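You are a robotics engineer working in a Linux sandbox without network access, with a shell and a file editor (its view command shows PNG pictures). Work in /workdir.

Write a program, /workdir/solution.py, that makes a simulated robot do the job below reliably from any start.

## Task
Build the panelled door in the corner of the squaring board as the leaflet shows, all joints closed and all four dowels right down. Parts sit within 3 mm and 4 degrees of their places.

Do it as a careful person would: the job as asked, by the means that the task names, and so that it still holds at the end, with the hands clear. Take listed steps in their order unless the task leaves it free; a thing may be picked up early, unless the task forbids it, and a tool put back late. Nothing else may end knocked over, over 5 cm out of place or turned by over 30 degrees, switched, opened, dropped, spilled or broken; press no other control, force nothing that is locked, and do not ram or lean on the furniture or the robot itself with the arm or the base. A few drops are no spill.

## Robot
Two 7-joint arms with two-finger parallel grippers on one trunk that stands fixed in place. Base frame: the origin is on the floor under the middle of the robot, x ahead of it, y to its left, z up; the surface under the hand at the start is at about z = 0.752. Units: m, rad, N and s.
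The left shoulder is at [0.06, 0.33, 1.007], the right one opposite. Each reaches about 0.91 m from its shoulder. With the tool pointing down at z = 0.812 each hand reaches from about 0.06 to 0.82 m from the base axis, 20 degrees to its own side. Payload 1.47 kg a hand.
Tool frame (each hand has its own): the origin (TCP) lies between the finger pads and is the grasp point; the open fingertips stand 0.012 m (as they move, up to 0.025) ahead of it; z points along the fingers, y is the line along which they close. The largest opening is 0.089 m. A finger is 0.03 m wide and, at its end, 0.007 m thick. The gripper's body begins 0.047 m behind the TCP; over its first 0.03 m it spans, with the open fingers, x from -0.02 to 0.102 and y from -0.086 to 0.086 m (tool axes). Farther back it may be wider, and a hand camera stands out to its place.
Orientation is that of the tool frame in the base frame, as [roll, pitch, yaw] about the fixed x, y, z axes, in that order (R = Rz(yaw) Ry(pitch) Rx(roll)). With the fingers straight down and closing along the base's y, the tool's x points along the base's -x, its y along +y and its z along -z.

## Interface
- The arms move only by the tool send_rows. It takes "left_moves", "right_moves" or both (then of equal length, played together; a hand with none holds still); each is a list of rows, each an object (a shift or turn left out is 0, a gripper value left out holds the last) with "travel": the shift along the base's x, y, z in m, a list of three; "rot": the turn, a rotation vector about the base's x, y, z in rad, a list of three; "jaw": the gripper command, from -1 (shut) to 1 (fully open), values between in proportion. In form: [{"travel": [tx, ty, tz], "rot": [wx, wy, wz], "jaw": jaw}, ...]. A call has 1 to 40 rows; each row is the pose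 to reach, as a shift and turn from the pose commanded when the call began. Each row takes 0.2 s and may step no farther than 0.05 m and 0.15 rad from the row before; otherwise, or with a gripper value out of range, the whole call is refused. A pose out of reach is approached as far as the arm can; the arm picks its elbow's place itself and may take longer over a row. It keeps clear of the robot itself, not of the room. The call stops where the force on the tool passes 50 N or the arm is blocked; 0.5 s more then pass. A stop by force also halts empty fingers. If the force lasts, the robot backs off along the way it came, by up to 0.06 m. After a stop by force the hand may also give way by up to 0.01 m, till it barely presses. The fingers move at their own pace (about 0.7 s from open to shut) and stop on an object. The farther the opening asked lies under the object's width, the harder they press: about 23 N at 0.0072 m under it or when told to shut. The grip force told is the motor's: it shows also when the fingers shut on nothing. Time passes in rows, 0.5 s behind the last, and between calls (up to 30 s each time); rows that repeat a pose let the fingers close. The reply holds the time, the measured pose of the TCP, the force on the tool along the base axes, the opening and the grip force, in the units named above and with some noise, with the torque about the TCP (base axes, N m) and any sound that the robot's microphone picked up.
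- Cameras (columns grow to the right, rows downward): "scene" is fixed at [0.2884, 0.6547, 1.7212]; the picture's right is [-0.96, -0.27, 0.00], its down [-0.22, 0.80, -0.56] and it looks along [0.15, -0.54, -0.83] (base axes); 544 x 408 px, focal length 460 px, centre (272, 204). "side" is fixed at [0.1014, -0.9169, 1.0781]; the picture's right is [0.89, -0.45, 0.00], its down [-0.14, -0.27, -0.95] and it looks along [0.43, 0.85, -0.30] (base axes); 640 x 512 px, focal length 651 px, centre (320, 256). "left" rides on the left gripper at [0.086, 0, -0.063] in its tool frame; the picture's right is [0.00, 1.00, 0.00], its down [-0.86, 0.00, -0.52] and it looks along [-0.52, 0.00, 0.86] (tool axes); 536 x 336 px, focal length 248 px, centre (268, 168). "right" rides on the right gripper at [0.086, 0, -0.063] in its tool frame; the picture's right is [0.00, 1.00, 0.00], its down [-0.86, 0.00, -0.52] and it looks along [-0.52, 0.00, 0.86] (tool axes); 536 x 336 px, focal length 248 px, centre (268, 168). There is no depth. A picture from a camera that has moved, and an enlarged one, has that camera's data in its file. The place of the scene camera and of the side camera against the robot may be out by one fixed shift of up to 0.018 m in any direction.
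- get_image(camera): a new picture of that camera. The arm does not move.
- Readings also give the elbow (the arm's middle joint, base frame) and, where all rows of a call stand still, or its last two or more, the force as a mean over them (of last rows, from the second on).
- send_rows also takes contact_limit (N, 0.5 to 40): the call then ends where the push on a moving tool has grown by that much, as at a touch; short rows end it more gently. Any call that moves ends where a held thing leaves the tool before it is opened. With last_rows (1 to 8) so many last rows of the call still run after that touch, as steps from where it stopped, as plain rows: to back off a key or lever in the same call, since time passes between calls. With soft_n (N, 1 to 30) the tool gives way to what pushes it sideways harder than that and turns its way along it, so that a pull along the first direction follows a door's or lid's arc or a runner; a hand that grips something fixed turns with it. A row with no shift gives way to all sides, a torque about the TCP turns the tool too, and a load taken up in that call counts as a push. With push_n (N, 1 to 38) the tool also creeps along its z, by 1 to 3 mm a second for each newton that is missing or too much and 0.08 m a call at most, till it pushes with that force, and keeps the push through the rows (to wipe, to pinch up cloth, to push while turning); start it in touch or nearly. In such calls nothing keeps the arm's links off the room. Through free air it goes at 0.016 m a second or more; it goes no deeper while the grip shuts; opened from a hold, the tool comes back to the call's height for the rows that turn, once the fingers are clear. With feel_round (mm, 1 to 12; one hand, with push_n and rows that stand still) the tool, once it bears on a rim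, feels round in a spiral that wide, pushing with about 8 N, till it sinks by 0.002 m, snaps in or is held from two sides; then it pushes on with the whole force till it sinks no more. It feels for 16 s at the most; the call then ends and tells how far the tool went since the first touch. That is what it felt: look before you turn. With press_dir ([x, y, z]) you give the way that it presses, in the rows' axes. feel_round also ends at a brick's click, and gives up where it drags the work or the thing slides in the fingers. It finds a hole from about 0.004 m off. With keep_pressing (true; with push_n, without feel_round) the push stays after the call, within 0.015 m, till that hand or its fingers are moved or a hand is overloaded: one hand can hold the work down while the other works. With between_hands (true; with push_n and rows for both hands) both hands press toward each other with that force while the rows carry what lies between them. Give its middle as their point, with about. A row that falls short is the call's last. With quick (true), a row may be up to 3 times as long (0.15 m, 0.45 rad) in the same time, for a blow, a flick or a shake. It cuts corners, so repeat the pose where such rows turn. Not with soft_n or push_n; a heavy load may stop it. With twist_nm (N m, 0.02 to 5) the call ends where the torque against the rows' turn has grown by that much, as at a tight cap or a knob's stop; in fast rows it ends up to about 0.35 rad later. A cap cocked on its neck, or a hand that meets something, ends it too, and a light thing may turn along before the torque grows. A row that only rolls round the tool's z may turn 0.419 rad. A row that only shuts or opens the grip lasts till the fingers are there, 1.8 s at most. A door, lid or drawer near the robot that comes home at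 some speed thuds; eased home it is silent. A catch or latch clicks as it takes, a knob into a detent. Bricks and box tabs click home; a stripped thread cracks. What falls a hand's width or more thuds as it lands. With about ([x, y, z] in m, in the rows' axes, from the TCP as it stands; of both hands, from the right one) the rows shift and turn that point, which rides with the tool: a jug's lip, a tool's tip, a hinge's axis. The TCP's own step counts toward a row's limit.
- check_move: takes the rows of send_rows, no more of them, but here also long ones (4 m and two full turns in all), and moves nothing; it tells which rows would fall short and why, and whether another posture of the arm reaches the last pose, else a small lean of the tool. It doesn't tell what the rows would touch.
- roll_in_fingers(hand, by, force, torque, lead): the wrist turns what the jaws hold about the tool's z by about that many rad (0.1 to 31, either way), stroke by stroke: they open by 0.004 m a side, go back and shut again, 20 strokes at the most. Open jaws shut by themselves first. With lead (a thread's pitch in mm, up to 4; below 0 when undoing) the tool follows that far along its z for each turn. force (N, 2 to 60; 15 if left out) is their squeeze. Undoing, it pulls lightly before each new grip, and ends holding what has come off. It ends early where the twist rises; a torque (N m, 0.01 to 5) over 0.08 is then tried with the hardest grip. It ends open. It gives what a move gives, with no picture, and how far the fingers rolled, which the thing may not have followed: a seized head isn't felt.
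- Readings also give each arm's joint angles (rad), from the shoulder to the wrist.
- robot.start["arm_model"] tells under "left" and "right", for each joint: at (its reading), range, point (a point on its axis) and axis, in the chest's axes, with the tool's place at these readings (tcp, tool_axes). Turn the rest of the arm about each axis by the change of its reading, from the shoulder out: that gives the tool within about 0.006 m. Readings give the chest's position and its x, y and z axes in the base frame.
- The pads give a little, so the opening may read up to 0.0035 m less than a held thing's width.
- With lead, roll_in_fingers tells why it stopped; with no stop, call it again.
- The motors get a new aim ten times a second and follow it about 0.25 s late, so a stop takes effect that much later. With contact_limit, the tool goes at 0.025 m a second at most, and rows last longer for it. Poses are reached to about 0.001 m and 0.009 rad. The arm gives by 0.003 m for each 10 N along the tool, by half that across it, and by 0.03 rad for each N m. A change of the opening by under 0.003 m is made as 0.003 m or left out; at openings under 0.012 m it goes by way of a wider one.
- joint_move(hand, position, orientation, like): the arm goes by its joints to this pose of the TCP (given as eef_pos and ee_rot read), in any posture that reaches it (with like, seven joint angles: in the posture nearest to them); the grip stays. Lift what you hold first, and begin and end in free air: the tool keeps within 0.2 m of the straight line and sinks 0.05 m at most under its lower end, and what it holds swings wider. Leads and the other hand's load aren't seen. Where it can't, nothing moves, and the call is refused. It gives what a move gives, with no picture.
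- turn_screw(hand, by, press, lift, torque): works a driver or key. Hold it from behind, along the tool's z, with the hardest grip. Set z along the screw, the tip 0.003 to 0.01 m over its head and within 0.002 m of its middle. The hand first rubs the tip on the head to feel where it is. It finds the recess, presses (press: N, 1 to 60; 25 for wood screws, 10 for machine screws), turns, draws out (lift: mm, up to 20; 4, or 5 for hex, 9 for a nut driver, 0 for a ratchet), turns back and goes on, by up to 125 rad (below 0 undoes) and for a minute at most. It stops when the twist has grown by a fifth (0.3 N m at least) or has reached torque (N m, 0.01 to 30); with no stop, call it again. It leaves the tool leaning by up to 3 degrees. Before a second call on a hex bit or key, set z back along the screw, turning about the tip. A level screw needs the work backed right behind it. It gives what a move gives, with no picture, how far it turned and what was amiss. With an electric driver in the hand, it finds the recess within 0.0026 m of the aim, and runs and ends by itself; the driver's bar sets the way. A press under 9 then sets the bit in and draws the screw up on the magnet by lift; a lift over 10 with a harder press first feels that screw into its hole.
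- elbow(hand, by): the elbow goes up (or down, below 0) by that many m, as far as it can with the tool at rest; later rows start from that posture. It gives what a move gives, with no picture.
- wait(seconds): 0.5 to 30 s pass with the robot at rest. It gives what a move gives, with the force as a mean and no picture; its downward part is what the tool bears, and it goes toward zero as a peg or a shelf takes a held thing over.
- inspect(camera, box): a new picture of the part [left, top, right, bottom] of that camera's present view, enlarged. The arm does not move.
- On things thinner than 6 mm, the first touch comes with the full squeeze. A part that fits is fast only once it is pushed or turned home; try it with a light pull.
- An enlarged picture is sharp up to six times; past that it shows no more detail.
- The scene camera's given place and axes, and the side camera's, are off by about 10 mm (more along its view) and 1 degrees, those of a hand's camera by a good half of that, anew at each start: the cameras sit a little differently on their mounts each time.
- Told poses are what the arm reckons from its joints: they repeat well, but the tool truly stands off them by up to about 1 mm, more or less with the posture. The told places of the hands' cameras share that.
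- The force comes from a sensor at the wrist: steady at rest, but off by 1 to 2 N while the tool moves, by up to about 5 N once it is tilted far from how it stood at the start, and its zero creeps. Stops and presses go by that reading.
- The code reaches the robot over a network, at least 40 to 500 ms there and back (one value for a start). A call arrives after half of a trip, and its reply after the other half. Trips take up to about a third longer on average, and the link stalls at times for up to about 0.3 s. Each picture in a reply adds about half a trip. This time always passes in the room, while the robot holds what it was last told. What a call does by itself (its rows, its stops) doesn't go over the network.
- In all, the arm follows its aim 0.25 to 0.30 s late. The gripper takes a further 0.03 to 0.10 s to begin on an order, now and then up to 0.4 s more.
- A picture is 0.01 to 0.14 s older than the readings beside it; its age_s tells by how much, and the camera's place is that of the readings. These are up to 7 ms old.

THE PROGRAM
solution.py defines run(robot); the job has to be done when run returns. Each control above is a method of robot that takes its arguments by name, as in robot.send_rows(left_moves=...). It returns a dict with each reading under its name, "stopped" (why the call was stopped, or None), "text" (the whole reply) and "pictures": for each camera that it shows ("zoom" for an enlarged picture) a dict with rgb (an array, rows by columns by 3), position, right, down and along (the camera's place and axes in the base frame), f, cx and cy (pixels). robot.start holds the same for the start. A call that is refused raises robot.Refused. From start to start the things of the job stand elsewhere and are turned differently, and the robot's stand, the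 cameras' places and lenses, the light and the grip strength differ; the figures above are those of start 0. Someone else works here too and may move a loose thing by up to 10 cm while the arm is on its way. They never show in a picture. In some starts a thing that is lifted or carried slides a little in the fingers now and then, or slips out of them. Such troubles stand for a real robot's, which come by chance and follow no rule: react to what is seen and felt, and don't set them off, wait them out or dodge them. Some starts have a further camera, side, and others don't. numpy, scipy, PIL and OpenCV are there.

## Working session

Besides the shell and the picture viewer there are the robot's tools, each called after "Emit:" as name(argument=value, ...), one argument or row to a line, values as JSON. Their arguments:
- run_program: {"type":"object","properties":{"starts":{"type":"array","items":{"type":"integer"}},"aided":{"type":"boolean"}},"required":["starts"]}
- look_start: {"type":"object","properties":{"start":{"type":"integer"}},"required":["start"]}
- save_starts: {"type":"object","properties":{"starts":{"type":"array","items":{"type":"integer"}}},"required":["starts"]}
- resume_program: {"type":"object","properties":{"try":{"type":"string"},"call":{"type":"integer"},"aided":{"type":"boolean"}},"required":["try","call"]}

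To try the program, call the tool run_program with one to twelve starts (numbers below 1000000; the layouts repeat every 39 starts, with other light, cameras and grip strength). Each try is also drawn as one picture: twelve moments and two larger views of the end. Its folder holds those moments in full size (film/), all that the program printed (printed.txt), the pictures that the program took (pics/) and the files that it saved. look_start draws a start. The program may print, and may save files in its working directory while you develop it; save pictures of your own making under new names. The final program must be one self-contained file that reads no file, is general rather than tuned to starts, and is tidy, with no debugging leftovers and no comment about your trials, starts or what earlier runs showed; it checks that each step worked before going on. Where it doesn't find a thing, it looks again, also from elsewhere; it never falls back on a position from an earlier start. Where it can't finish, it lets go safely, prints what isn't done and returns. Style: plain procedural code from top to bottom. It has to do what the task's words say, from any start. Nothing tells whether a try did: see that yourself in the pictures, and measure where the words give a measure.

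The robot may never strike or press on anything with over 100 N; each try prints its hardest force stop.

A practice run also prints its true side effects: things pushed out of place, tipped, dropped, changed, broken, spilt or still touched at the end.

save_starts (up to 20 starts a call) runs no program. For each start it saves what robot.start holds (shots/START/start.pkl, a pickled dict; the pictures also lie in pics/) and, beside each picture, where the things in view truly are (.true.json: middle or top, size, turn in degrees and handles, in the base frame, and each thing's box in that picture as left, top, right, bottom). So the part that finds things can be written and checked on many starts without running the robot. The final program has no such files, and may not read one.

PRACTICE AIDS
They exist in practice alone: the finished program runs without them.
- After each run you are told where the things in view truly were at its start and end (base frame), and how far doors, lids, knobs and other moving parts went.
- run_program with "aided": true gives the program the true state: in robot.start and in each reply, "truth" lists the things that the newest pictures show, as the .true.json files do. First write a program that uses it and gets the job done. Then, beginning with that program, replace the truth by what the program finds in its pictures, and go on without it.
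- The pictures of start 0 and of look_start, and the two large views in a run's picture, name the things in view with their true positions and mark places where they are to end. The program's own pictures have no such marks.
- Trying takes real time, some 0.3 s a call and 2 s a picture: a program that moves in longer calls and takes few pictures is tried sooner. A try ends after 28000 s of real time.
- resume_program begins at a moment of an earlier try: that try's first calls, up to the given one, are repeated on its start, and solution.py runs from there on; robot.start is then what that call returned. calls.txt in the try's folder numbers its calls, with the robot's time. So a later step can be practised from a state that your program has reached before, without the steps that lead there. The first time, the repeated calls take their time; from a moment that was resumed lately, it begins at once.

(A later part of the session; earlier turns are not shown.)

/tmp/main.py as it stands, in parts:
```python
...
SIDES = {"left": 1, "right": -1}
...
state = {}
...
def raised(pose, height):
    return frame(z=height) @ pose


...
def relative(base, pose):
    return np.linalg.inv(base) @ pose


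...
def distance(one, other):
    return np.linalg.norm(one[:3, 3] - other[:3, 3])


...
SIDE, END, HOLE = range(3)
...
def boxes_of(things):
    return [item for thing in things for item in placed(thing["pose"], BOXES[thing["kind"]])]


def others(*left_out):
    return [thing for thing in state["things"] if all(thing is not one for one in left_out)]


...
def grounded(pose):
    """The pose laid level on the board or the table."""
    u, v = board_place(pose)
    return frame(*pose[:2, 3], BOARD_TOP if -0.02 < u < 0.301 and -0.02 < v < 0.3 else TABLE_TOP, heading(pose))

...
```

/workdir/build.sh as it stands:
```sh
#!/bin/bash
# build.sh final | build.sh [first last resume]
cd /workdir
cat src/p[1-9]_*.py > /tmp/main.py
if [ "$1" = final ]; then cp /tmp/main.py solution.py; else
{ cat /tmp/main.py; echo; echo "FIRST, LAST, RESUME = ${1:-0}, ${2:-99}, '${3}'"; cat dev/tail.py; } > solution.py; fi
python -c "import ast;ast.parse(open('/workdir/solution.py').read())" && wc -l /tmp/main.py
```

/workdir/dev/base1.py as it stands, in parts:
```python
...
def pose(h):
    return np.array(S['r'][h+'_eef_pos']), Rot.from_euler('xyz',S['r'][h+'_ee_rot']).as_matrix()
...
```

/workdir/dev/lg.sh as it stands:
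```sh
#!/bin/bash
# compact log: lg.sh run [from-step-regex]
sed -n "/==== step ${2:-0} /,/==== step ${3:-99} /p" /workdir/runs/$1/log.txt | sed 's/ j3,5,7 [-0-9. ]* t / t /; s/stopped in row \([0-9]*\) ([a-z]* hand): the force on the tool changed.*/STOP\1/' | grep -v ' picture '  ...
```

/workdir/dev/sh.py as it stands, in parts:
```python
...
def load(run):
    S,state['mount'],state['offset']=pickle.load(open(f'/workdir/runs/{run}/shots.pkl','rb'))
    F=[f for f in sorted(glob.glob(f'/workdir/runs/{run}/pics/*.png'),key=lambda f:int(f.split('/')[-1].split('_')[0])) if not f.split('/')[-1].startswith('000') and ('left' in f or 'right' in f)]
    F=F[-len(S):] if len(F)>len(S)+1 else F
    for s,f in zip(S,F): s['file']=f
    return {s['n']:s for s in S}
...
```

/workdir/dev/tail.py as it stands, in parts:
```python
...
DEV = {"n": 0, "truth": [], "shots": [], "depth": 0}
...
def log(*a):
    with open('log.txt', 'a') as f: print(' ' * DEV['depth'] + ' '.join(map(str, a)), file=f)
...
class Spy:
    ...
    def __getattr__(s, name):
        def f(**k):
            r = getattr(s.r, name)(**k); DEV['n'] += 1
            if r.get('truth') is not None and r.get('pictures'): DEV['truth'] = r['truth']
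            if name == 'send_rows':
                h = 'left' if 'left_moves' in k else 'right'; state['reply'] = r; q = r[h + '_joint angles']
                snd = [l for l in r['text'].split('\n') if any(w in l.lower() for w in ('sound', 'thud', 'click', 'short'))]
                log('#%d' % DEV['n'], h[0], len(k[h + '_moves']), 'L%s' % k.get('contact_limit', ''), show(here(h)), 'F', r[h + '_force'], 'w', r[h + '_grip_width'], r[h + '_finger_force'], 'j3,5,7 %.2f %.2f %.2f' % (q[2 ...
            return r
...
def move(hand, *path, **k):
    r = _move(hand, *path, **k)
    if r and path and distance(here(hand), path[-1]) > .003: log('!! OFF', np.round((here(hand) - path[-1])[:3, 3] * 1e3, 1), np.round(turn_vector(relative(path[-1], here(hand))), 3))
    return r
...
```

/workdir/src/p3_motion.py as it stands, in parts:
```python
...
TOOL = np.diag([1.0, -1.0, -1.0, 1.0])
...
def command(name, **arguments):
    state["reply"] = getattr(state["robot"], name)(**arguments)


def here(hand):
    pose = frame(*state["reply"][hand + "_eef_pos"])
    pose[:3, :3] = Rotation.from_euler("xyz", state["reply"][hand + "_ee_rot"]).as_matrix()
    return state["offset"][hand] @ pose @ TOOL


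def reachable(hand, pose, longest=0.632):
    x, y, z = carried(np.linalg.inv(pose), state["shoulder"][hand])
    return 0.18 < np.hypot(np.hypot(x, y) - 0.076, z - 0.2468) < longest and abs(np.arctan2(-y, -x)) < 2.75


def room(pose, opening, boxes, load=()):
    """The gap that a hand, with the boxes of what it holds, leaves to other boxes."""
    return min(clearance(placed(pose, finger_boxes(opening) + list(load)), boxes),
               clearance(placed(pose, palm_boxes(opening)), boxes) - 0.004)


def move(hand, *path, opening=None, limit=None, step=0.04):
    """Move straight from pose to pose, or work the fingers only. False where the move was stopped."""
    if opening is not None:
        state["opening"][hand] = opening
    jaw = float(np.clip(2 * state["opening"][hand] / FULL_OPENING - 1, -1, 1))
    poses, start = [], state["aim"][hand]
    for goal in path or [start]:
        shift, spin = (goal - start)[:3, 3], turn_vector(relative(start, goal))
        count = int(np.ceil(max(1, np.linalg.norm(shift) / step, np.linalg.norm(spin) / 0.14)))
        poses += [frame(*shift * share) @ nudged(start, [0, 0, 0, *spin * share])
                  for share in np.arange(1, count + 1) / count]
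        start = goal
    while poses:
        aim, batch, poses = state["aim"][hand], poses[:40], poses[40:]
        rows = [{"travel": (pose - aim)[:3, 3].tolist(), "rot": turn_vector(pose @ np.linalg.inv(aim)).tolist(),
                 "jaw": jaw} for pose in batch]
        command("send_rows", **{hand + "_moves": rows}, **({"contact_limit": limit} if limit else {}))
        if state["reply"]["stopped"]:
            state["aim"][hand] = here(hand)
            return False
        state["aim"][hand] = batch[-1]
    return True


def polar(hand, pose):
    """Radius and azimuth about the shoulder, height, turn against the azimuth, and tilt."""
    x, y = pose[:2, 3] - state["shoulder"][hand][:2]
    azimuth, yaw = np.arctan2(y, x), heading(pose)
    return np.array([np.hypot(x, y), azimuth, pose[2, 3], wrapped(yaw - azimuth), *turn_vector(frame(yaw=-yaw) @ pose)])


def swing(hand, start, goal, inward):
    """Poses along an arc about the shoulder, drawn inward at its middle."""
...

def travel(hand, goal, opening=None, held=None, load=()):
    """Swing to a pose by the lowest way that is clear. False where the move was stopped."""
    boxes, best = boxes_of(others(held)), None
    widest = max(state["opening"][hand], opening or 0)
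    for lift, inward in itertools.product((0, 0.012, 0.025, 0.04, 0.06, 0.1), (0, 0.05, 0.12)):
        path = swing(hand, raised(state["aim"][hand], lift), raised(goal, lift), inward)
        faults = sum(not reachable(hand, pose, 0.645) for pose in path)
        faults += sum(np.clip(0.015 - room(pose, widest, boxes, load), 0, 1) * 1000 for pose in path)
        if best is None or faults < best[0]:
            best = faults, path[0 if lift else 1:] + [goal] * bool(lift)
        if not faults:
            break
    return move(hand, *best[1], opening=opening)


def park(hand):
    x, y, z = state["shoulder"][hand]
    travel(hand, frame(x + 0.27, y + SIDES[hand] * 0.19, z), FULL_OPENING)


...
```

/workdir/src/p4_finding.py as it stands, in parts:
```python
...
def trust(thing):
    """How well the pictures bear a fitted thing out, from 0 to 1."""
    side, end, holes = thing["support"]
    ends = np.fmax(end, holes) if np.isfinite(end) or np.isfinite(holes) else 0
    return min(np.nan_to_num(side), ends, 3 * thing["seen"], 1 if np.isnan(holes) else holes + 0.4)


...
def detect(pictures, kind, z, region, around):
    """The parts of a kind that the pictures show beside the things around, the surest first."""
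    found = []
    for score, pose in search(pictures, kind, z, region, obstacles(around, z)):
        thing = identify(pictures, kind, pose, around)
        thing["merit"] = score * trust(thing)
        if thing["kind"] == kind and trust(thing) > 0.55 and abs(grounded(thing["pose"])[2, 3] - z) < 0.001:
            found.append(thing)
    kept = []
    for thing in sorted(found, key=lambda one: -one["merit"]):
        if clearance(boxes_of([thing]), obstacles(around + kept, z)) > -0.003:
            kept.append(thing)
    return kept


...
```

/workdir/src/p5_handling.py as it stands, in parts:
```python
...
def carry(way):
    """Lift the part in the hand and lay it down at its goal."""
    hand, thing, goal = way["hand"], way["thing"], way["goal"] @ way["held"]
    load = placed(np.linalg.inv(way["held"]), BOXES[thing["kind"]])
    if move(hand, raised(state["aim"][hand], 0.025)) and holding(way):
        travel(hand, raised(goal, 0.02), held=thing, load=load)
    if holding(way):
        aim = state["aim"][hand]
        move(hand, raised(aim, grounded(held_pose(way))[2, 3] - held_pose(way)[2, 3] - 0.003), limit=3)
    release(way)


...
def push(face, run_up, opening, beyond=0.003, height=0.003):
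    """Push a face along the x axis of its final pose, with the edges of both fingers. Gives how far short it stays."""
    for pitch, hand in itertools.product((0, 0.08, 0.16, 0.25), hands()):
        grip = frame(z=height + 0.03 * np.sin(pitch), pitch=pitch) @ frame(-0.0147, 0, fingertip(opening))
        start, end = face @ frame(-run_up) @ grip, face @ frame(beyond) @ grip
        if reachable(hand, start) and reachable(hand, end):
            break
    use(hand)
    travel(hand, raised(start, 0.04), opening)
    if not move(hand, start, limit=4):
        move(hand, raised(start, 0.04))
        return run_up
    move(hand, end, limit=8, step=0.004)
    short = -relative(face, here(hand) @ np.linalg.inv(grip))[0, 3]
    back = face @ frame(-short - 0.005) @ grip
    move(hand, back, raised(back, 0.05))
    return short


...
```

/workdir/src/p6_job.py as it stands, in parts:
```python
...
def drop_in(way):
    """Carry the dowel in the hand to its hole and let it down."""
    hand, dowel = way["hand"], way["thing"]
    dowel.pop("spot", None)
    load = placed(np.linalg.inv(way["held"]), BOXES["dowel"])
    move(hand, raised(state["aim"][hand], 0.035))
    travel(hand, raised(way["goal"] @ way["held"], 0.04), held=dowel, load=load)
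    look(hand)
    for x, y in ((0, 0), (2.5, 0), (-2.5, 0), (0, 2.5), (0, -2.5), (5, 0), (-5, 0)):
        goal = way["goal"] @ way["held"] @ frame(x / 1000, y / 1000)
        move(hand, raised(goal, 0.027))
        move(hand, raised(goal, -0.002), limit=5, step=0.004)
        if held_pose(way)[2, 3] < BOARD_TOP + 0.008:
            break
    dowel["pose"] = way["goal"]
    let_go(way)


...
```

```bash
cd /workdir && python - <<'E'
import re
p='src/p3_motion.py';s=open(p).read()
s=s.replace('''        if state["reply"]["stopped"]:
            state["aim"][hand] = here(hand)
            return False
        state["aim"][hand] = batch[-1]
    return True
''','''        if not arrived(hand, batch[-1]):
            return False
    return True
''')
s=s.replace('''def move(hand, *path,''','''def arrived(hand, pose):
    """Whether the last call got to its pose. Later rows count from there, or else from where the hand stands."""
    there = not state["reply"]["stopped"] and distance(here(hand), pose) < 0.008
    state["aim"][hand] = pose if there else here(hand)
    return there


def move(hand, *path,''')
old=s[s.index('def travel('):s.index('def park(')]
new='''def glide(hand, pose):
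    """Go to a pose by the joints, which brings the elbow back over the arm."""
    told = relative(state["offset"][hand], pose) @ TOOL
    _, azimuth, _, twist, *_ = SIDES[hand] * polar(hand, pose)
    try:
        command("joint_move", hand=hand, position=told[:3, 3].tolist(), like=[-azimuth, 0.4, 0, 1.8, 0, 0.94, twist],
                orientation=Rotation.from_matrix(told[:3, :3]).as_euler("xyz").tolist())
    except state["robot"].Refused:
        return False
    return arrived(hand, pose)


def clear_way(hand, goal, opening, held, load):
    """The lowest swing to a pose that keeps clear of everything."""
    boxes, best = boxes_of(others(held)), None
    for lift, inward in itertools.product((0, 0.012, 0.025, 0.04, 0.06, 0.1), (0, 0.05, 0.12)):
        path = swing(hand, raised(state["aim"][hand], lift), raised(goal, lift), inward)
        faults = sum(not reachable(hand, pose, 0.645) for pose in path)
        faults += sum(np.clip(0.015 - room(pose, opening, boxes, load), 0, 1) * 1000 for pose in path)
        if best is None or faults < best[0]:
            best = faults, path
        if not faults:
            break
    return best[1]


def travel(hand, goal, opening):
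    """Take an empty hand to a pose. False where the move was stopped."""
    path = clear_way(hand, goal, max(state["opening"][hand], opening), None, ())
    if distance(path[0], state["aim"][hand]) > 0.005:
        move(hand, path[0])
    if len(path) > 4 or abs(state["reply"][hand + "_joint angles"][2]) > 0.4:
        azimuth, radius = (np.array([polar(hand, pose)[k] for pose in path]) for k in (1, 0))
        legs = 1 + int(max(np.ptp(azimuth) / 0.9, radius.min() < min(radius[[0, -1]]) - 0.01))
        for leg in np.array_split(path, legs):
            if not glide(hand, leg[-1]) and not move(hand, *leg):
                return False
    return move(hand, path[-1], goal, opening=opening)


def haul(hand, goal, held, load):
    """Take a hand to a pose with the thing that it holds, whose boxes are the load."""
    return move(hand, *clear_way(hand, goal, state["opening"][hand], held, load), goal)


'''
s=s.replace(old,new)
open(p,'w').write(s)

p='src/p5_handling.py';s=open(p).read()
s=s.replace("travel(hand, raised(goal, 0.02), held=thing, load=load)","haul(hand, raised(goal, 0.02), thing, load)")
s=s.replace('''    move(hand, end, limit=8, step=0.004)
    short = -relative(face, here(hand) @ np.linalg.inv(grip))[0, 3]
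''','''    short, gain = run_up, np.inf
    while gain > 0.003 and short > 0.002:
        move(hand, end, limit=8, step=0.004)
        gain = short + relative(face, here(hand) @ np.linalg.inv(grip))[0, 3]
        short -= gain
''')
open(p,'w').write(s)

p='src/p6_job.py';s=open(p).read()
s=s.replace('travel(hand, raised(way["goal"] @ way["held"], 0.04), held=dowel, load=load)','haul(hand, raised(way["goal"] @ way["held"], 0.04), dowel, load)')
open(p,'w').write(s)

p='src/p4_finding.py';s=open(p).read()
s=s.replace('''    ends = np.fmax(end, holes) if np.isfinite(end) or np.isfinite(holes) else 0
    return min(np.nan_to_num(side), ends, 3 * thing["seen"], 1 if np.isnan(holes) else holes + 0.4)
''','''    return np.nanmin([np.nan_to_num(side), np.fmax(end, holes), 3 * thing["seen"], holes + 0.4])
''')
s=s.replace('''        if thing["kind"] == kind and trust(thing) > 0.55 and abs(grounded(thing["pose"])[2, 3] - z) < 0.001:
''','''        level = abs(grounded(thing["pose"])[2, 3] - z) < 0.001
        if thing["kind"] == kind and level and trust(thing) > 0.55 and np.isfinite(thing["support"][END]):
''')
open(p,'w').write(s)

p='dev/tail.py';s=open(p).read()
s=s.replace('''            r = getattr(s.r, name)(**k); DEV['n'] += 1
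''','''            try: r = getattr(s.r, name)(**k)
            except s.r.Refused as e: log('!! REFUSED', name, str(e)[:200]); raise
            DEV['n'] += 1
''')
s=s.replace('''            if name == 'send_rows':
                h = 'left' if 'left_moves' in k else 'right';''','''            if name in ('send_rows', 'joint_move'):
                h = k.get('hand') or ('left' if 'left_moves' in k else 'right');''')
s=s.replace("len(k[h + '_moves']), 'L%s' % k.get('contact_limit', '')","'J' if 'hand' in k else '%d L%s' % (len(k[h + '_moves']), k.get('contact_limit', ''))")
s=s.replace("('sound', 'thud', 'click', 'short')","('sound', 'thud', 'click', 'short', 'left the', 'slip')")
s=s.replace("distance(here(hand), path[-1]) > .003","distance(here(hand), path[-1]) > .004")
open(p,'w').write(s)
E
./build.sh
```

```text
1217 /tmp/main.py
```

Emit:
run_program(
  starts=[0,1],
  aided=true,
)

```text
start 0: the program ran to its end; ended at 941 s after 623 calls; force stops 0; side effects: none; picture: runs/014_start0/film.png
truly, at the start (base frame, m): door stile middle [0.517, 0.17, 0.75], turned 1.0 degrees; end rail middle [0.525, 0.436, 0.75], turned 53.0 degrees; short muntin middle [0.468, -0.541, 0.75], turned -173.0 degrees; raised panel middle [0.521, -0.296, 0.75], turned -111.0 degrees; raised panel middle [0.404, -0.283, 0.75], turned -108.0 degrees; door stile middle [0.695, 0.246, 0.75], turned 1.0 degrees; end rail middle [0.381, 0.359, 0.75], turned 1.0 degrees; short muntin middle [0.545, -0.42, 0.75], turned -90.0 degrees; raised panel middle [0.478, -0.43, 0.75], turned -82.0 degrees; raised panel middle [0.388, -0.421, 0.75], turned -88.0 degrees; lock rail middle [0.62, -0.386, 0.75], turned -6.0 degrees; walnut dowel middle [0.658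, 0.391, 0.771], turned -89.0 degrees; walnut dowel middle [0.702, 0.392, 0.771], turned -89.0 degrees; walnut dowel middle [0.659, 0.347, 0.771], turned -89.0 degrees; walnut dowel middle [0.703, 0.348, 0.771], turned -89.0 degrees; leaflet middle [0.843, -0.165, 0.873], turned -98.0 degrees
truly, at the end (base frame, m): door stile middle [0.626, -0.05, 0.762], turned -90.0 degrees; end rail middle [0.545, -0.175, 0.762], turned 90.0 degrees; short muntin middle [0.546, 0.013, 0.762], turned -90.0 degrees; raised panel middle [0.584, -0.112, 0.762], turned -90.0 degrees; raised panel middle [0.584, 0.013, 0.762], turned -90.0 degrees; door stile middle [0.465, -0.05, 0.762], turned 90.0 degrees; end rail middle [0.545, 0.075, 0.762], turned -90.0 degrees; short muntin middle [0.546, -0.112, 0.762], turned 90.0 degrees; raised panel middle [0.509, -0.112, 0.762], turned 89.0 degrees; raised panel middle [0.508, 0.013, 0.762], turned 90.0 degrees; lock rail middle [0.545, -0.05, 0.762], turned -90.0 degrees; walnut dowel middle [0.47, 0.075, 0.777], turned -120.0 degrees; walnut dowel middle [0.621, 0.076, 0.777], turned -120.0 degrees; walnut dowel middle [0.469, -0.175, 0.777], turned -150.0 degrees; walnut dowel middle [0.621, -0.175, 0.777], turned -120.0 degrees

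start 1: the program ran to its end; ended at 1104 s after 608 calls; force stops 0; side effects: none; picture: runs/014_start1/film.png
truly, at the start (base frame, m): door stile middle [0.671, 0.164, 0.75], turned -178.0 degrees; end rail middle [0.422, 0.062, 0.75], turned -178.0 degrees; short muntin middle [0.421, -0.179, 0.75], turned -96.0 degrees; raised panel middle [0.561, -0.297, 0.75], turned -96.0 degrees; raised panel middle [0.462, -0.295, 0.75], turned -87.0 degrees; door stile middle [0.605, 0.244, 0.75], turned 3.0 degrees; end rail middle [0.643, 0.506, 0.75], turned 113.0 degrees; short muntin middle [0.743, -0.417, 0.75], turned 107.0 degrees; raised panel middle [0.641, -0.519, 0.75], turned 82.0 degrees; raised panel middle [0.529, -0.529, 0.75], turned 61.0 degrees; lock rail middle [0.719, -0.259, 0.75], turned 115.0 degrees; walnut dowel middle [0.591, 0.385, 0.771], turned -87.0 degrees; walnut dowel middle [0.635, 0.388, 0.771], turned -87.0 degrees; walnut dowel middle [0.594, 0.342, 0.771], turned -87.0 degrees; walnut dowel middle [0.638, 0.344, 0.771], turned -87.0 degrees; peg holder middle [0.615, 0.365, 0.752], turned -87.0 degrees
truly, at the end (base frame, m): door stile middle [0.726, -0.05, 0.762], turned -90.0 degrees; end rail middle [0.645, -0.175, 0.762], turned 90.0 degrees; short muntin middle [0.645, -0.112, 0.762], turned -90.0 degrees; raised panel middle [0.684, 0.013, 0.762], turned -90.0 degrees; raised panel middle [0.683, -0.113, 0.762], turned -90.0 degrees; door stile middle [0.564, -0.05, 0.762], turned 90.0 degrees; end rail middle [0.646, 0.075, 0.762], turned -90.0 degrees; short muntin middle [0.645, 0.013, 0.762], turned -90.0 degrees; raised panel middle [0.608, -0.112, 0.762], turned -90.0 degrees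; raised panel middle [0.607, 0.013, 0.762], turned 90.0 degrees; lock rail middle [0.645, -0.05, 0.762], turned 90.0 degrees; walnut dowel middle [0.57, 0.075, 0.777], turned -120.0 degrees; walnut dowel middle [0.721, 0.075, 0.777], turned -120.0 degrees; walnut dowel middle [0.569, -0.175, 0.777], turned -120.0 degrees; walnut dowel middle [0.721, -0.175, 0.777], turned -120.0 degrees; peg holder middle [0.613, 0.365, 0.752], turned -87.0 degrees
```

View /workdir/runs/014_start0/film.png

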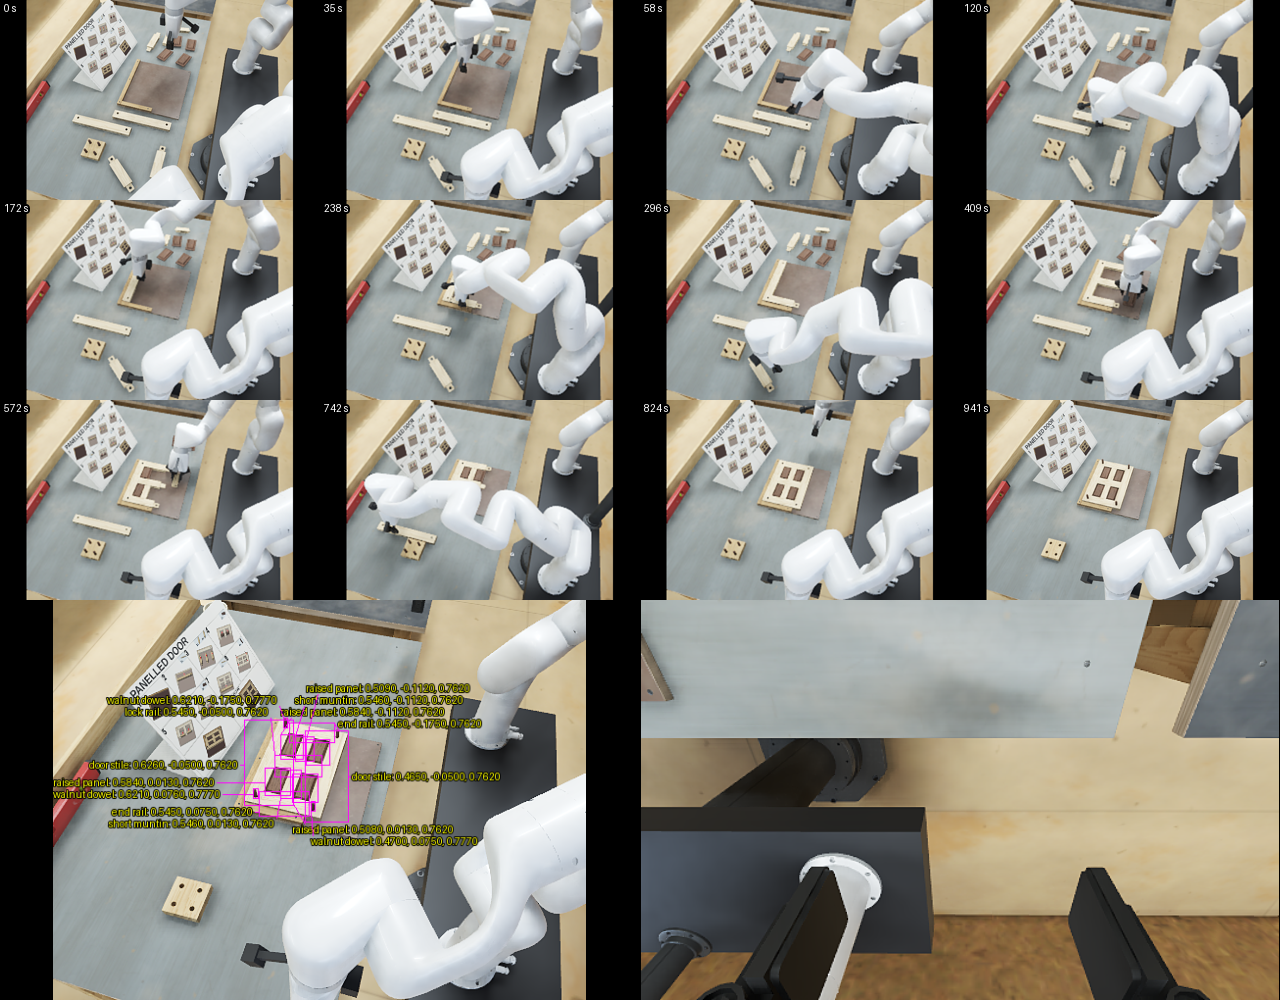

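```bash
cd /workdir; for s in 0 1; do grep -E "====|!!|False|find_again|<push|press_down|thud|sound" runs/014_start$s/log.txt | cut -c1-170; cat runs/014_start$s/printed.txt; done
```

```text
==== step 0 finding the parts after call 2 real 7 cpu 1
==== step 1 the first stile after call 61 real 139 cpu 35
<push short -0.2
<push short 0.8
<push short 0.6
==== step 2 the left rail after call 99 real 230 cpu 37
==== step 3 the right rail after call 177 real 384 cpu 43
==== step 4 the lock rail after call 213 real 440 cpu 44
==== step 5 the left far panel after call 244 real 498 cpu 46
<push short 0.1
==== step 6 the right far panel after call 280 real 576 cpu 47
<push short -0.3
==== step 7 the left muntin after call 316 real 659 cpu 49
<push short -0.2
==== step 8 the right muntin after call 359 real 760 cpu 50
<push short 0.0
==== step 9 the left near panel after call 401 real 858 cpu 51
<push short -0.1
==== step 10 the right near panel after call 438 real 938 cpu 53
<push short -0.6
==== step 11 the second stile after call 475 real 1028 cpu 54
 >find_again ('left', 'stile', '(695.6 245.8 740.0 0.7)')
  confirm False stile (695.6 248.6 740.0 -0.2) moved 2.8 [0.25 0.   0.  ] 0.15 truth-est(51.2 53.6 0.0 0 tilt 0)
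 <find_again ('(746.7 301.7 740.0 -0.0)', 'truth-est(0.3 0.3 0.0 0 tilt 0)')
<take False
<push short -0.3
<push short 0.6
<push short 0.1
<push short 0.5
==== step 12 the dowels after call 544 real 1209 cpu 58
>press_down 
<press_down -0.3
>press_down 
<press_down 0.5
>press_down 
<press_down 0.0
>press_down 
<press_down -0.1
==== end 623 real 1439 cpu 60
==== step 0 finding the parts after call 2 real 8 cpu 1
==== step 1 the first stile after call 61 real 150 cpu 35
<push short -0.1
<push short 0.4
<push short -0.2
==== step 2 the left rail after call 99 real 249 cpu 36
==== step 3 the right rail after call 141 real 354 cpu 41
==== step 4 the lock rail after call 189 real 446 cpu 47
==== step 5 the left far panel after call 217 real 505 cpu 48
<push short -0.4
==== step 6 the right far panel after call 253 real 592 cpu 49
<push short 0.4
==== step 7 the left muntin after call 289 real 682 cpu 50
<push short -0.3
==== step 8 the right muntin after call 332 real 801 cpu 54
<push short 0.2
==== step 9 the left near panel after call 374 real 911 cpu 59
<push short 0.3
==== step 10 the right near panel after call 411 real 1017 cpu 61
<push short -0.1
==== step 11 the second stile after call 448 real 1118 cpu 62
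<push short -0.6
<push short -0.3
<push short -0.3
<push short -0.2
==== step 12 the dowels after call 506 real 1311 cpu 64
>press_down 
<press_down -1.0
>press_down 
 !! OFF [ 0.9 -1.5  4.2] [-0.005 -0.001  0.002]
<press_down 0.2
 confirm False holder (617.0 364.9 740.0 2.3) moved 3.3 [1.  0.5 nan] 0.73 truth-est(-3.0 0.2 0.0 -90 tilt 0)
 >find_again ('left', 'holder', '(613.8 364.5 740.0 2.3)')
 <find_again ('(614.2 364.2 740.0 2.1)', 'truth-est(-0.1 0.8 0.0 -90 tilt 0)')
>press_down 
 !! OFF [0.6 0.1 4.3] [-0.    -0.006  0.002]
<press_down 0.3
>press_down 
<press_down 0.0
==== end 608 real 1658 cpu 68
```

```bash
cd /workdir && dev/lg.sh 014_start0 2 3 | sed 's/ F \[/ [/' | cut -c1-150 | head -100
```

```text
==== step 2 the left rail after call 99 real 230 cpu 37
#100 r J (538.6 -347.9 943.6 -0.0) [-0.4, 0.0, -0.4] w 0.0887 0.0 t 184.3 
#101 r J (330.5 -518.8 1006.5 0.0) [-0.6, 0.5, -0.1] w 0.0887 0.1 t 186.0 
#102 r 2 L (329.9 -520.1 1006.8 0.0) [-0.4, 0.3, 0.2] w 0.0887 0.0 t 187.8 
#103 l J (355.4 317.9 856.6 150.1) [0.1, 0.3, 0.0] w 0.0887 0.1 t 191.9 
#104 l 2 L (355.6 317.8 856.8 150.0) [0.1, 0.1, -0.2] w 0.0887 0.0 t 193.0 
confirm True end rail (381.3 359.0 740.0 90.5) moved 0.4 [1. 1. 1.] 1.0 truth-est(0.0 0.3 0.0 1 tilt 0)
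groove 1 -0.017 truth-est(0.0 0.3 0.0 1 tilt 0)
#107 l J (425.7 360.4 856.9 -0.2) [-0.1, 0.0, 0.1] w 0.0887 0.0 t 197.8 
#108 l 2 L (425.3 360.2 856.9 -0.1) [-0.2, 0.0, 0.0] w 0.0887 0.1 t 198.8 
confirm True end rail (381.3 359.5 740.0 90.5) moved 0.5 [1. 1. 1.] 1.0 truth-est(-0.5 0.3 0.0 1 tilt 0)
groove -1 0.269 truth-est(-0.5 0.3 0.0 1 tilt 0)
>take left end rail cost 0.3 shift 0 z 27.1 ypr [0. 0. 0.] open 54 from (381.3 359.5 740.0 90.5) to B(150.0 45.0 0.0 180.0)
 #111 l J (381.2 359.8 866.9 90.5) [0.0, 0.1, -0.2] w 0.0887 0.0 t 202.5 
 #112 l 2 L (381.3 359.6 867.0 90.4) [0.1, 0.0, 0.0] w 0.0887 0.1 t 203.6 
 confirm True end rail (381.2 359.0 740.0 90.5) moved 0.5 [1. 1. 1.] 1.0 truth-est(0.0 0.2 0.0 0 tilt 0)
 #115 l 2 L (381.0 358.9 802.2 90.3) [-0.1, 0.2, -0.4] w 0.0536 0.1 t 206.0 
 #116 l 1 L5 (381.1 359.1 767.1 90.3) [-0.1, -0.2, -0.2] w 0.0536 0.1 t 208.0 
 #117 l 1 L (380.9 359.2 767.1 90.4) [-0.2, 0.0, 0.0] w 0.04 19.6 t 209.1 
<take True
>carry 
 #118 l 1 L (381.0 358.9 792.4 90.4) [-0.4, 0.3, -0.7] w 0.04 19.8 t 209.9 
 #119 l 15 L B(150.5 45.7 46.7 180.0) [-0.1, 0.2, -0.9] w 0.04 20.1 t 213.7 
 #120 l 1 L3 B(151.1 45.7 27.1 -180.0) [-0.2, 0.0, 0.2] w 0.04 20.1 t 215.5 STOP1
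 #121 l 1 L B(151.1 45.7 27.0 -180.0) [-0.4, 0.3, 0.0] w 0.0505 0.1 t 216.5 
 #122 l 2 L B(151.4 44.6 77.5 -180.0) [-0.1, 0.4, -0.1] w 0.0505 0.1 t 217.6 
 #123 l 2 L B(150.8 45.6 127.4 -180.0) [0.4, 0.3, 0.3] w 0.0884 0.1 t 218.6 
 confirm True end rail B(151.6 45.2 0.0 -179.9) moved 0.7 [1. 1. 1.] 1.0 truth-est(-0.4 -0.6 0.0 -0 tilt 0)
>take left end rail cost 2.4 shift 0 z 38.1 ypr [0. 0. 0.] open 54 from B(151.6 45.2 0.0 -179.9) to B(101.0 20.0 0.0 180.0)
 #126 l J B(151.4 45.1 138.1 -179.9) [-0.2, 0.2, 0.2] w 0.0884 0.0 t 223.6 
 #127 l 2 L B(151.7 45.1 138.1 -179.9) [0.0, 0.1, 0.1] w 0.0884 0.1 t 224.6 
 confirm True end rail B(151.7 45.1 0.0 -179.8) moved 0.1 [1. 1. 1.] 1.0 truth-est(-0.3 -0.7 0.0 -0 tilt 0)
 #130 l 2 L B(151.6 45.3 73.6 -179.9) [0.0, 0.1, 0.4] w 0.0545 0.1 t 227.1 
 #131 l 1 L5 B(151.2 45.2 37.4 -179.9) [0.3, 0.2, 0.3] w 0.0545 0.1 t 229.1 
 #132 l 1 L B(151.4 45.1 38.5 -179.9) [0.2, 0.2, 0.3] w 0.04 23.0 t 230.7 
<take True
#133 l 6 L8 B(139.8 28.2 38.4 -179.9) [0.0, 0.4, 0.2] w 0.04 22.2 t 232.6 
#134 l 3 L4 B(140.0 20.6 38.4 -179.9) [0.0, -0.9, -0.3] w 0.04 23.0 t 234.0 STOP3
#135 l 2 L8 B(135.6 20.7 38.3 -179.9) [0.5, 0.7, 3.5] w 0.04 22.8 t 235.9 
#136 l 10 L8 B(114.4 21.0 38.4 -179.9) [0.4, 0.6, 3.3] w 0.04 22.3 t 238.0 STOP8
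#137 l 6 L8 B(134.9 22.5 38.5 179.6) [2.2, -0.2, 4.1] w 0.04 22.9 t 239.9 
#138 l 10 L8 B(122.2 23.3 38.3 179.7) [0.5, -0.7, 2.7] w 0.04 23.0 t 241.7 STOP6
#139 l 4 L8 B(134.3 20.4 38.2 180.0) [2.9, -2.6, 3.0] w 0.04 22.4 t 243.2 
#140 l 10 L8 B(125.0 20.9 38.0 -179.9) [0.4, 0.0, 0.4] w 0.04 22.6 t 244.9 STOP6
#141 l 3 L8 B(134.8 23.4 38.7 179.8) [0.1, 0.9, -0.3] w 0.04 22.6 t 246.9 
#142 l 10 L8 B(121.4 23.8 38.4 179.6) [-1.3, 0.9, -0.1] w 0.04 22.9 t 248.8 STOP6
#143 l 8 L8 B(150.2 24.8 38.3 -179.9) [0.0, 0.3, -0.7] w 0.04 22.4 t 251.0 
#144 l 1 L B(150.3 24.8 38.4 -179.5) [0.2, 0.3, -0.3] w 0.0505 0.0 t 252.1 
#145 l 2 L B(150.4 24.5 88.3 -179.5) [0.3, 0.5, -0.2] w 0.0505 0.1 t 253.1 
#146 l 2 L B(150.7 24.3 138.9 -179.5) [-0.2, 0.4, -0.4] w 0.0887 0.1 t 254.2 
confirm True end rail B(149.7 24.2 0.0 -179.7) moved 0.9 [1.  0.7 1. ] 0.97 truth-est(-0.3 -0.6 0.0 -0 tilt 0)
>take left end rail cost 1.1 shift -40 z 27.1 ypr [0. 0. 0.] open 54 from B(149.7 24.2 0.0 -179.7) to B(150.0 45.0 0.0 180.0)
 #149 l 3 L B(189.1 24.4 127.2 -179.9) [0.4, 0.1, -0.5] w 0.0887 0.0 t 256.9 
 confirm True end rail B(149.7 24.7 0.0 -179.6) moved 0.4 [1. 1. 1.] 0.76 truth-est(-0.3 -0.1 0.0 -0 tilt 0)
 #152 l 2 L B(189.6 24.8 62.3 -179.4) [0.2, 0.4, -0.1] w 0.0539 0.0 t 259.3 
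 #153 l 1 L5 B(189.8 25.0 27.4 -179.5) [-0.1, 0.6, -0.3] w 0.0539 0.2 t 261.3 
 #154 l 1 L B(189.9 25.0 27.3 -179.5) [-0.2, 0.6, -0.4] w 0.04 19.5 t 262.6 
<take True
>carry 
 #155 l 1 L B(190.5 24.5 51.8 -179.5) [-0.1, 0.2, -2.4] w 0.04 19.8 t 263.4 
 #156 l 3 L B(190.4 44.6 47.6 -179.9) [0.2, 0.3, -2.5] w 0.04 19.8 t 264.7 
 #157 l 1 L3 B(190.4 44.6 27.5 -179.9) [-0.1, 0.5, -1.6] w 0.04 20.0 t 266.4 STOP1
 #158 l 1 L B(190.3 44.7 27.6 -179.9) [-0.1, 0.3, -0.4] w 0.0505 0.1 t 267.5 
 #159 l 2 L B(190.2 44.7 76.8 -179.9) [0.1, 0.7, -0.6] w 0.0505 0.1 t 268.5 
 #160 l 2 L B(190.5 44.0 127.2 -179.9) [0.1, 0.4, -0.4] w 0.0884 0.1 t 269.6 
 confirm True end rail B(150.2 44.7 0.0 179.9) moved 0.2 [1. 1. 1.] 0.76 truth-est(0.2 -0.1 0.0 0 tilt 0)
>take left end rail cost 2.4 shift 0 z 38.1 ypr [0. 0. 0.] open 54 from B(150.2 44.7 0.0 179.9) to B(101.0 20.0 0.0 180.0)
 #163 l 3 L B(149.5 44.3 138.7 180.0) [-0.1, 0.8, -0.5] w 0.0884 0.2 t 274.4 
 confirm True end rail B(150.1 44.9 0.0 179.9) moved 0.2 [1.  0.7 1. ] 0.97 truth-est(0.2 0.1 0.0 0 tilt 0)
 #166 l 2 L B(149.8 45.2 72.4 180.0) [-0.1, 0.9, -0.3] w 0.0545 0.0 t 276.8 
 #167 l 1 L5 B(150.2 45.2 38.0 180.0) [-0.1, 0.8, -0.3] w 0.0545 0.0 t 278.8 
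 #168 l 1 L B(150.4 45.2 37.9 180.0) [-0.1, 0.9, 0.0] w 0.04 19.8 t 279.8 
<take True
#169 l 5 L8 B(140.2 28.3 37.8 180.0) [-0.6, -0.2, -0.2] w 0.04 20.2 t 281.5 
#170 l 3 L4 B(140.8 20.4 38.0 179.8) [-0.2, -3.6, -0.3] w 0.04 20.8 t 282.7 
#171 l 2 L8 B(136.0 21.4 37.9 180.0) [-0.1, 0.6, -0.4] w 0.04 20.3 t 283.9 
#172 l 10 L8 B(101.6 22.5 37.7 179.8) [-1.1, 0.4, -0.5] w 0.04 20.6 t 287.1 STOP10
#173 l 1 L B(101.7 21.5 37.9 179.8) [-0.4, 0.5, -0.6] w 0.0505 0.0 t 288.1 
#174 l 2 L B(101.5 21.8 87.7 179.8) [-0.1, 0.4, -0.8] w 0.0505 0.0 t 289.2 
#175 l 2 L B(101.3 21.7 138.2 179.7) [0.2, 0.3, -0.4] w 0.0887 0.1 t 290.2 
confirm True end rail B(101.3 22.2 0.0 179.8) moved 0.5 [1. 1. 1.] 0.76 truth-est(-0.6 -0.5 0.0 0 tilt 0)
==== step 3 the right rail after call 177 real 384 cpu 43
```

```bash
cd /workdir && dev/lg.sh 014_start1 11 | sed 's/ F \[/ [/' | cut -c1-150 | sed -n '14,125p'
```

```text
 #459 l 1 L (605.3 245.2 791.6 2.7) [-0.8, 0.0, -2.1] w 0.0402 19.2 t 842.7 
 #460 l 15 L B(239.9 144.9 47.1 -89.9) [-0.6, -0.2, -2.0] w 0.0402 19.2 t 846.8 
 #461 l 1 L3 B(239.7 145.3 26.8 -89.9) [-0.7, 0.3, 0.3] w 0.0402 20.0 t 848.9 STOP1
 #462 l 1 L B(239.7 144.8 26.7 -89.9) [-0.8, 0.2, -0.4] w 0.0495 0.0 t 850.2 
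 #463 l 2 L B(240.0 144.4 77.2 -89.9) [-0.7, 0.3, -0.4] w 0.0495 0.0 t 851.5 
 #464 l 2 L B(239.6 144.1 127.6 -89.9) [-0.7, 0.0, -0.3] w 0.0889 0.0 t 852.9 
 confirm True stile B(239.1 145.6 0.0 -89.9) moved 0.6 [1. 1. 1.] 0.71 truth-est(-0.7 -0.2 0.0 -0 tilt 0)
>push ('B(101.0 290.0 0.0 -90.0)', array([0.012, 0.07 , 0.004, 0.01 ]))
 #467 l J (522.4 295.5 940.6 47.2) [-0.5, 0.1, -0.6] w 0.0889 0.0 t 857.8 
 #468 l J (329.6 519.9 1007.5 0.0) [-0.7, 0.2, -0.2] w 0.0889 0.1 t 860.6 
 #469 l 2 L (329.9 519.7 1007.4 0.0) [-0.7, 0.3, -0.1] w 0.0889 0.0 t 862.0 
 #470 r J B(101.8 316.3 67.7 -89.8) [-0.2, -0.4, -0.2] w 0.0889 0.1 t 864.3 
 #471 r 2 L B(101.3 316.3 68.5 -89.9) [-0.5, -0.3, 0.2] w 0.0698 0.1 t 865.9 
 #472 r 2 L4 B(101.1 316.8 28.8 -89.9) [-0.6, -0.2, 0.2] w 0.0698 0.1 t 868.4 
 #473 r 5 L8 B(101.0 304.0 28.5 -90.3) [-2.2, -4.7, 1.5] w 0.0694 0.0 t 870.3 
 #474 r 3 L B(102.0 309.2 79.2 -89.9) [-0.5, -0.2, 0.3] w 0.0698 0.2 t 871.8 
<push short -0.6
>take right stile cost 1.1 shift 30 z 27.1 ypr [0. 0. 0.] open 54 from B(239.1 145.6 0.0 -89.9) to B(214.0 145.0 0.0 -90.0)
 #475 r J B(238.1 116.7 127.2 -89.8) [-0.6, -0.2, 0.3] w 0.0698 0.1 t 874.5 
 #476 r 2 L B(239.1 115.2 126.9 -89.8) [-0.7, -0.3, 0.3] w 0.0889 0.1 t 876.9 
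 confirm True stile B(238.8 146.8 0.0 -89.9) moved 1.3 [1. 1. 1.] 0.85 truth-est(0.5 0.2 0.0 0 tilt 0)
 #479 r 2 L B(238.6 117.2 62.5 -89.8) [-0.5, -0.3, 0.8] w 0.0538 0.0 t 880.2 
 #480 r 1 L5 B(238.8 117.5 27.1 -89.8) [-0.8, -0.2, 0.5] w 0.0538 0.1 t 882.5 
 #481 r 1 L B(238.8 117.4 27.4 -89.8) [-0.7, -0.1, 0.8] w 0.0402 19.3 t 883.9 
<take True
#482 r 5 L8 B(219.3 115.4 27.5 -89.8) [-0.3, -0.5, 0.2] w 0.0402 19.4 t 885.8 
#483 r 2 L8 B(214.4 115.7 27.3 -89.8) [-1.2, 0.7, 0.6] w 0.0402 19.2 t 887.2 
#484 r 1 L B(214.3 115.8 27.3 -89.9) [-0.9, -0.1, 0.2] w 0.0495 0.1 t 888.5 
#485 r 2 L B(214.7 115.9 77.0 -89.9) [-0.8, -0.3, 0.1] w 0.0495 0.0 t 889.8 
#486 r 2 L B(214.0 116.1 127.2 -89.9) [-0.8, -0.3, -0.2] w 0.0889 0.2 t 891.1 
confirm True stile B(214.5 145.3 0.0 -90.0) moved 0.4 [1. 1. 1.] 0.79 truth-est(0.0 -0.5 0.0 0 tilt 0)
>push ('B(202.0 145.3 0.0 180.0)', array([0.0406, 0.07  , 0.003 ]))
 #489 r J B(257.4 145.4 61.6 179.8) [-0.5, -0.2, 0.3] w 0.0889 0.0 t 896.0 
 #490 r 2 L B(257.2 145.2 61.7 179.9) [-0.5, -0.2, 0.3] w 0.0694 0.1 t 897.5 
 #491 r 2 L4 B(257.7 144.8 21.4 179.9) [-0.6, 0.0, 0.2] w 0.0694 0.1 t 900.0 
 #492 r 11 L8 B(216.3 145.2 21.3 180.0) [-5.9, -1.4, 2.3] w 0.0698 0.3 t 903.1 
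 #493 r 3 L B(221.3 145.3 70.8 179.9) [-0.6, -0.2, -0.1] w 0.0694 0.0 t 904.6 
<push short -0.3
>push ('B(101.0 290.0 0.0 -90.0)', array([0.012, 0.07 , 0.004, 0.01 ]))
 #494 r J B(101.2 316.7 68.5 -90.0) [-0.6, -0.4, 0.1] w 0.0694 0.0 t 907.7 
 #495 r 2 L B(101.2 316.6 68.9 -90.0) [-0.5, -0.5, 0.2] w 0.0694 0.1 t 909.1 
 #496 r 2 L4 B(100.8 316.7 28.5 -90.0) [-0.5, -0.5, 0.2] w 0.0694 0.1 t 911.6 
 #497 r 5 L8 B(100.7 304.2 29.0 -90.2) [-1.3, -4.5, 0.9] w 0.0698 0.1 t 913.5 
 #498 r 3 L B(101.4 309.4 77.5 -90.0) [-0.6, -0.6, -0.2] w 0.0694 0.1 t 915.1 
<push short -0.3
>push ('B(202.0 145.3 0.0 180.0)', array([0.008, 0.07 , 0.003]))
 #499 r J B(224.9 145.2 61.2 179.9) [-0.2, -0.4, -0.2] w 0.0694 0.0 t 918.3 
 #500 r 2 L B(224.6 145.2 61.4 180.0) [-0.1, -0.4, 0.0] w 0.0694 0.0 t 919.6 
 #501 r 2 L4 B(224.7 145.7 21.9 180.0) [-0.4, -0.5, 0.4] w 0.0694 0.1 t 922.1 
 #502 r 3 L8 B(216.4 144.7 21.3 180.0) [-5.0, -1.0, 1.8] w 0.0698 0.1 t 923.7 
 #503 r 3 L B(221.9 145.2 71.5 180.0) [-0.5, -0.4, -0.1] w 0.0694 0.0 t 925.3 
<push short -0.2
#504 r 4 L B(205.9 145.8 134.5 180.0) [-0.6, -0.1, 0.3] w 0.0889 0.1 t 927.0 
confirm True stile B(182.2 145.2 0.0 -89.9) moved 0.2 [1. 1. 1.] 0.87 truth-est(1.0 -1.2 0.0 0 tilt 0)
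==== step 12 the dowels after call 506 real 1311 cpu 64
>take_dowel left dowel cost 0.7 shift 0 z 57.1 ypr [0. 0. 0.] open 24 from (637.5 343.0 746.0 2.8) to B(177.0 20.0 0.0 150.0)
 #507 r J (502.3 -349.2 947.0 -0.3) [-0.4, -0.2, 0.3] w 0.0889 0.1 t 931.6 
 #508 r J (330.1 -520.2 1006.9 -0.2) [-0.2, -0.1, 0.2] w 0.0889 0.1 t 933.4 
 #509 r 2 L (330.1 -520.1 1006.8 -0.1) [-0.4, -0.1, 0.2] w 0.0889 0.1 t 934.6 
 #510 l J (637.5 342.2 902.5 2.6) [-0.7, -0.2, -0.5] w 0.0889 0.0 t 937.0 
 #511 l 2 L (638.0 343.2 903.1 2.7) [-0.4, -0.2, -0.3] w 0.0889 0.1 t 938.2 
 confirm True holder (614.5 364.4 740.0 2.8) moved 0.5 [ 1.  1. nan] 0.91 truth-est(0.5 0.6 0.0 -90 tilt 0)
 #514 l 2 L (637.4 343.1 838.8 3.2) [-0.4, -0.1, 0.1] w 0.0246 0.0 t 941.6 
 #515 l 1 L5 (637.0 343.2 802.7 3.1) [-0.6, -0.2, -0.3] w 0.0246 0.1 t 944.0 
 #516 l 1 L (637.0 343.2 803.0 3.1) [-0.6, 0.0, -0.4] w 0.0101 22.0 t 945.3 
<take_dowel True
>drop_in 
 #517 l 1 L (637.5 343.2 839.0 3.2) [-0.4, 0.1, -0.3] w 0.0101 22.2 t 946.6 
 #518 l 11 L B(177.7 20.5 96.7 150.1) [-0.4, 0.2, -0.4] w 0.0101 21.8 t 949.9 
 #521 l 1 L B(177.0 19.9 84.4 150.1) [-0.9, -0.3, -0.3] w 0.0101 22.0 t 952.8 
 #522 l 8 L5 B(176.7 20.3 57.1 150.1) [-0.4, 0.0, 0.1] w 0.0101 21.9 t 955.6 STOP8
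 #523 l 1 L B(176.7 20.3 57.0 150.1) [-0.4, -0.4, -0.2] w 0.0195 0.0 t 956.9 
 #524 l 2 L B(177.5 19.5 106.3 150.2) [-0.4, -0.2, -0.9] w 0.0195 0.0 t 958.1 
>take_dowel right dowel cost 0.7 shift 0 z 57.1 ypr [45.  0.  0.] open 24 from B(177.0 20.0 0.0 150.0) to B(25.0 270.0 0.0 150.0)
 #525 l J (516.8 351.1 929.1 -16.0) [-0.5, 0.4, -0.1] w 0.0195 0.0 t 960.0 
 #526 l J (329.5 520.0 1007.4 0.1) [-0.4, 0.0, -1.0] w 0.0195 0.0 t 962.0 
 #527 l 2 L (329.8 520.0 1007.4 -0.0) [-0.6, -0.1, -0.8] w 0.0889 0.2 t 963.8 
 #528 r J (550.0 -316.3 958.1 7.4) [-0.6, 0.0, 0.1] w 0.0889 0.1 t 966.5 
 #529 r J B(177.3 20.2 157.4 -165.3) [-0.5, 0.4, 0.0] w 0.0889 0.1 t 968.6 
 #530 r 2 L B(177.0 20.1 157.1 -165.0) [-0.5, 0.0, 0.1] w 0.0889 0.1 t 970.8 
 #533 r 2 L B(177.5 19.4 91.9 -165.0) [-0.4, -0.3, 0.1] w 0.0238 0.0 t 974.6 
 #534 r 1 L5 B(177.2 19.5 56.8 -165.0) [-0.3, -0.1, 0.3] w 0.0238 0.0 t 977.0 
 #535 r 1 L B(177.2 19.6 56.9 -165.0) [-0.4, -0.1, 0.3] w 0.0101 21.7 t 978.4 
<take_dowel True
>drop_in 
 #536 r 1 L B(177.2 19.8 90.7 -165.0) [-0.7, -0.3, -0.4] w 0.0101 22.3 t 979.6 
 #537 r 11 L B(25.0 269.9 96.6 -165.0) [-0.4, -0.2, 0.1] w 0.0101 21.5 t 982.7 
 #540 r 1 L B(24.2 270.0 84.2 -165.0) [-0.3, -0.1, 0.1] w 0.0101 21.9 t 986.1 
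 #541 r 8 L5 B(24.6 269.9 56.8 -165.0) [-1.3, -0.6, 2.2] w 0.0101 22.3 t 988.6 
 #542 r 1 L B(24.6 269.9 55.5 -165.0) [-0.6, -0.2, 0.2] w 0.0199 0.1 t 989.9 
 #543 r 2 L B(24.4 270.1 105.6 -165.0) [-0.4, -0.1, 0.4] w 0.0199 0.0 t 991.4 
>press_down 
 #544 r 1 L B(24.4 270.0 100.5 -165.0) [-0.4, 0.0, 0.4] w 0.002 0.0 t 992.4 
 #545 r 8 L6 B(24.0 270.0 73.5 -165.0) [-0.9, -0.5, 4.1] w 0.0 0.1 t 995.0 
 #546 r 2 L B(24.0 270.0 115.1 -165.0) [-0.5, -0.1, 0.0] w 0.002 0.0 t 996.3 
<press_down -1.0
>take_dowel left dowel cost 1.1 shift -4 z 56.7 ypr [  0. -10.   0.] open 24 from (593.6 341.4 746.0 2.8) to B(177.0 270.0 0.0 150.0)
 #547 r J (329.7 -519.9 1007.1 -0.2) [-0.4, -0.2, 0.3] w 0.002 0.1 t 999.3 
 #548 r 2 L (329.9 -519.8 1007.1 -0.1) [-0.4, -0.3, 0.3] w 0.0889 0.2 t 1001.2 
 #549 l J (571.9 341.4 901.4 2.7) [-0.4, 0.1, -0.3] w 0.0889 0.1 t 1003.9 
 #550 l 2 L (572.5 340.0 901.3 2.7) [-0.7, 0.2, -0.2] w 0.0889 0.1 t 1006.0 
 confirm True holder (613.8 364.5 740.0 2.3) moved 0.7 [ 1.  1. nan] 1.0 truth-est(0.2 0.5 0.0 -90 tilt 0)
 #553 l 2 L (583.1 341.2 837.5 2.7) [-0.7, -0.2, 0.1] w 0.0238 0.0 t 1009.4 
 #554 l 1 L5 (588.8 342.2 802.8 2.7) [-0.7, 0.1, -0.4] w 0.0238 0.0 t 1011.7 
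 #555 l 1 L (588.8 342.1 802.9 2.7) [-0.9, 0.0, -0.3] w 0.0101 22.1 t 1013.0 
<take_dowel True
>drop_in 
 #556 l 1 L (587.7 341.7 837.4 2.7) [-0.6, 0.2, -0.2] w 0.0101 22.0 t 1014.2 
 #557 l 20 L B(181.3 267.4 96.9 149.9) [-0.4, 0.1, -0.3] w 0.0101 22.0 t 1019.4 
 #560 l 1 L B(180.6 269.0 83.8 150.0) [-0.7, 0.0, -0.5] w 0.0101 22.1 t 1022.6 
 #561 l 8 L5 B(180.1 269.1 56.9 150.0) [-1.3, 0.9, 2.5] w 0.0101 21.6 t 1025.1 
 #562 l 1 L B(180.4 268.7 54.0 150.0) [-0.5, 0.2, -0.7] w 0.0195 0.2 t 1026.4 
```

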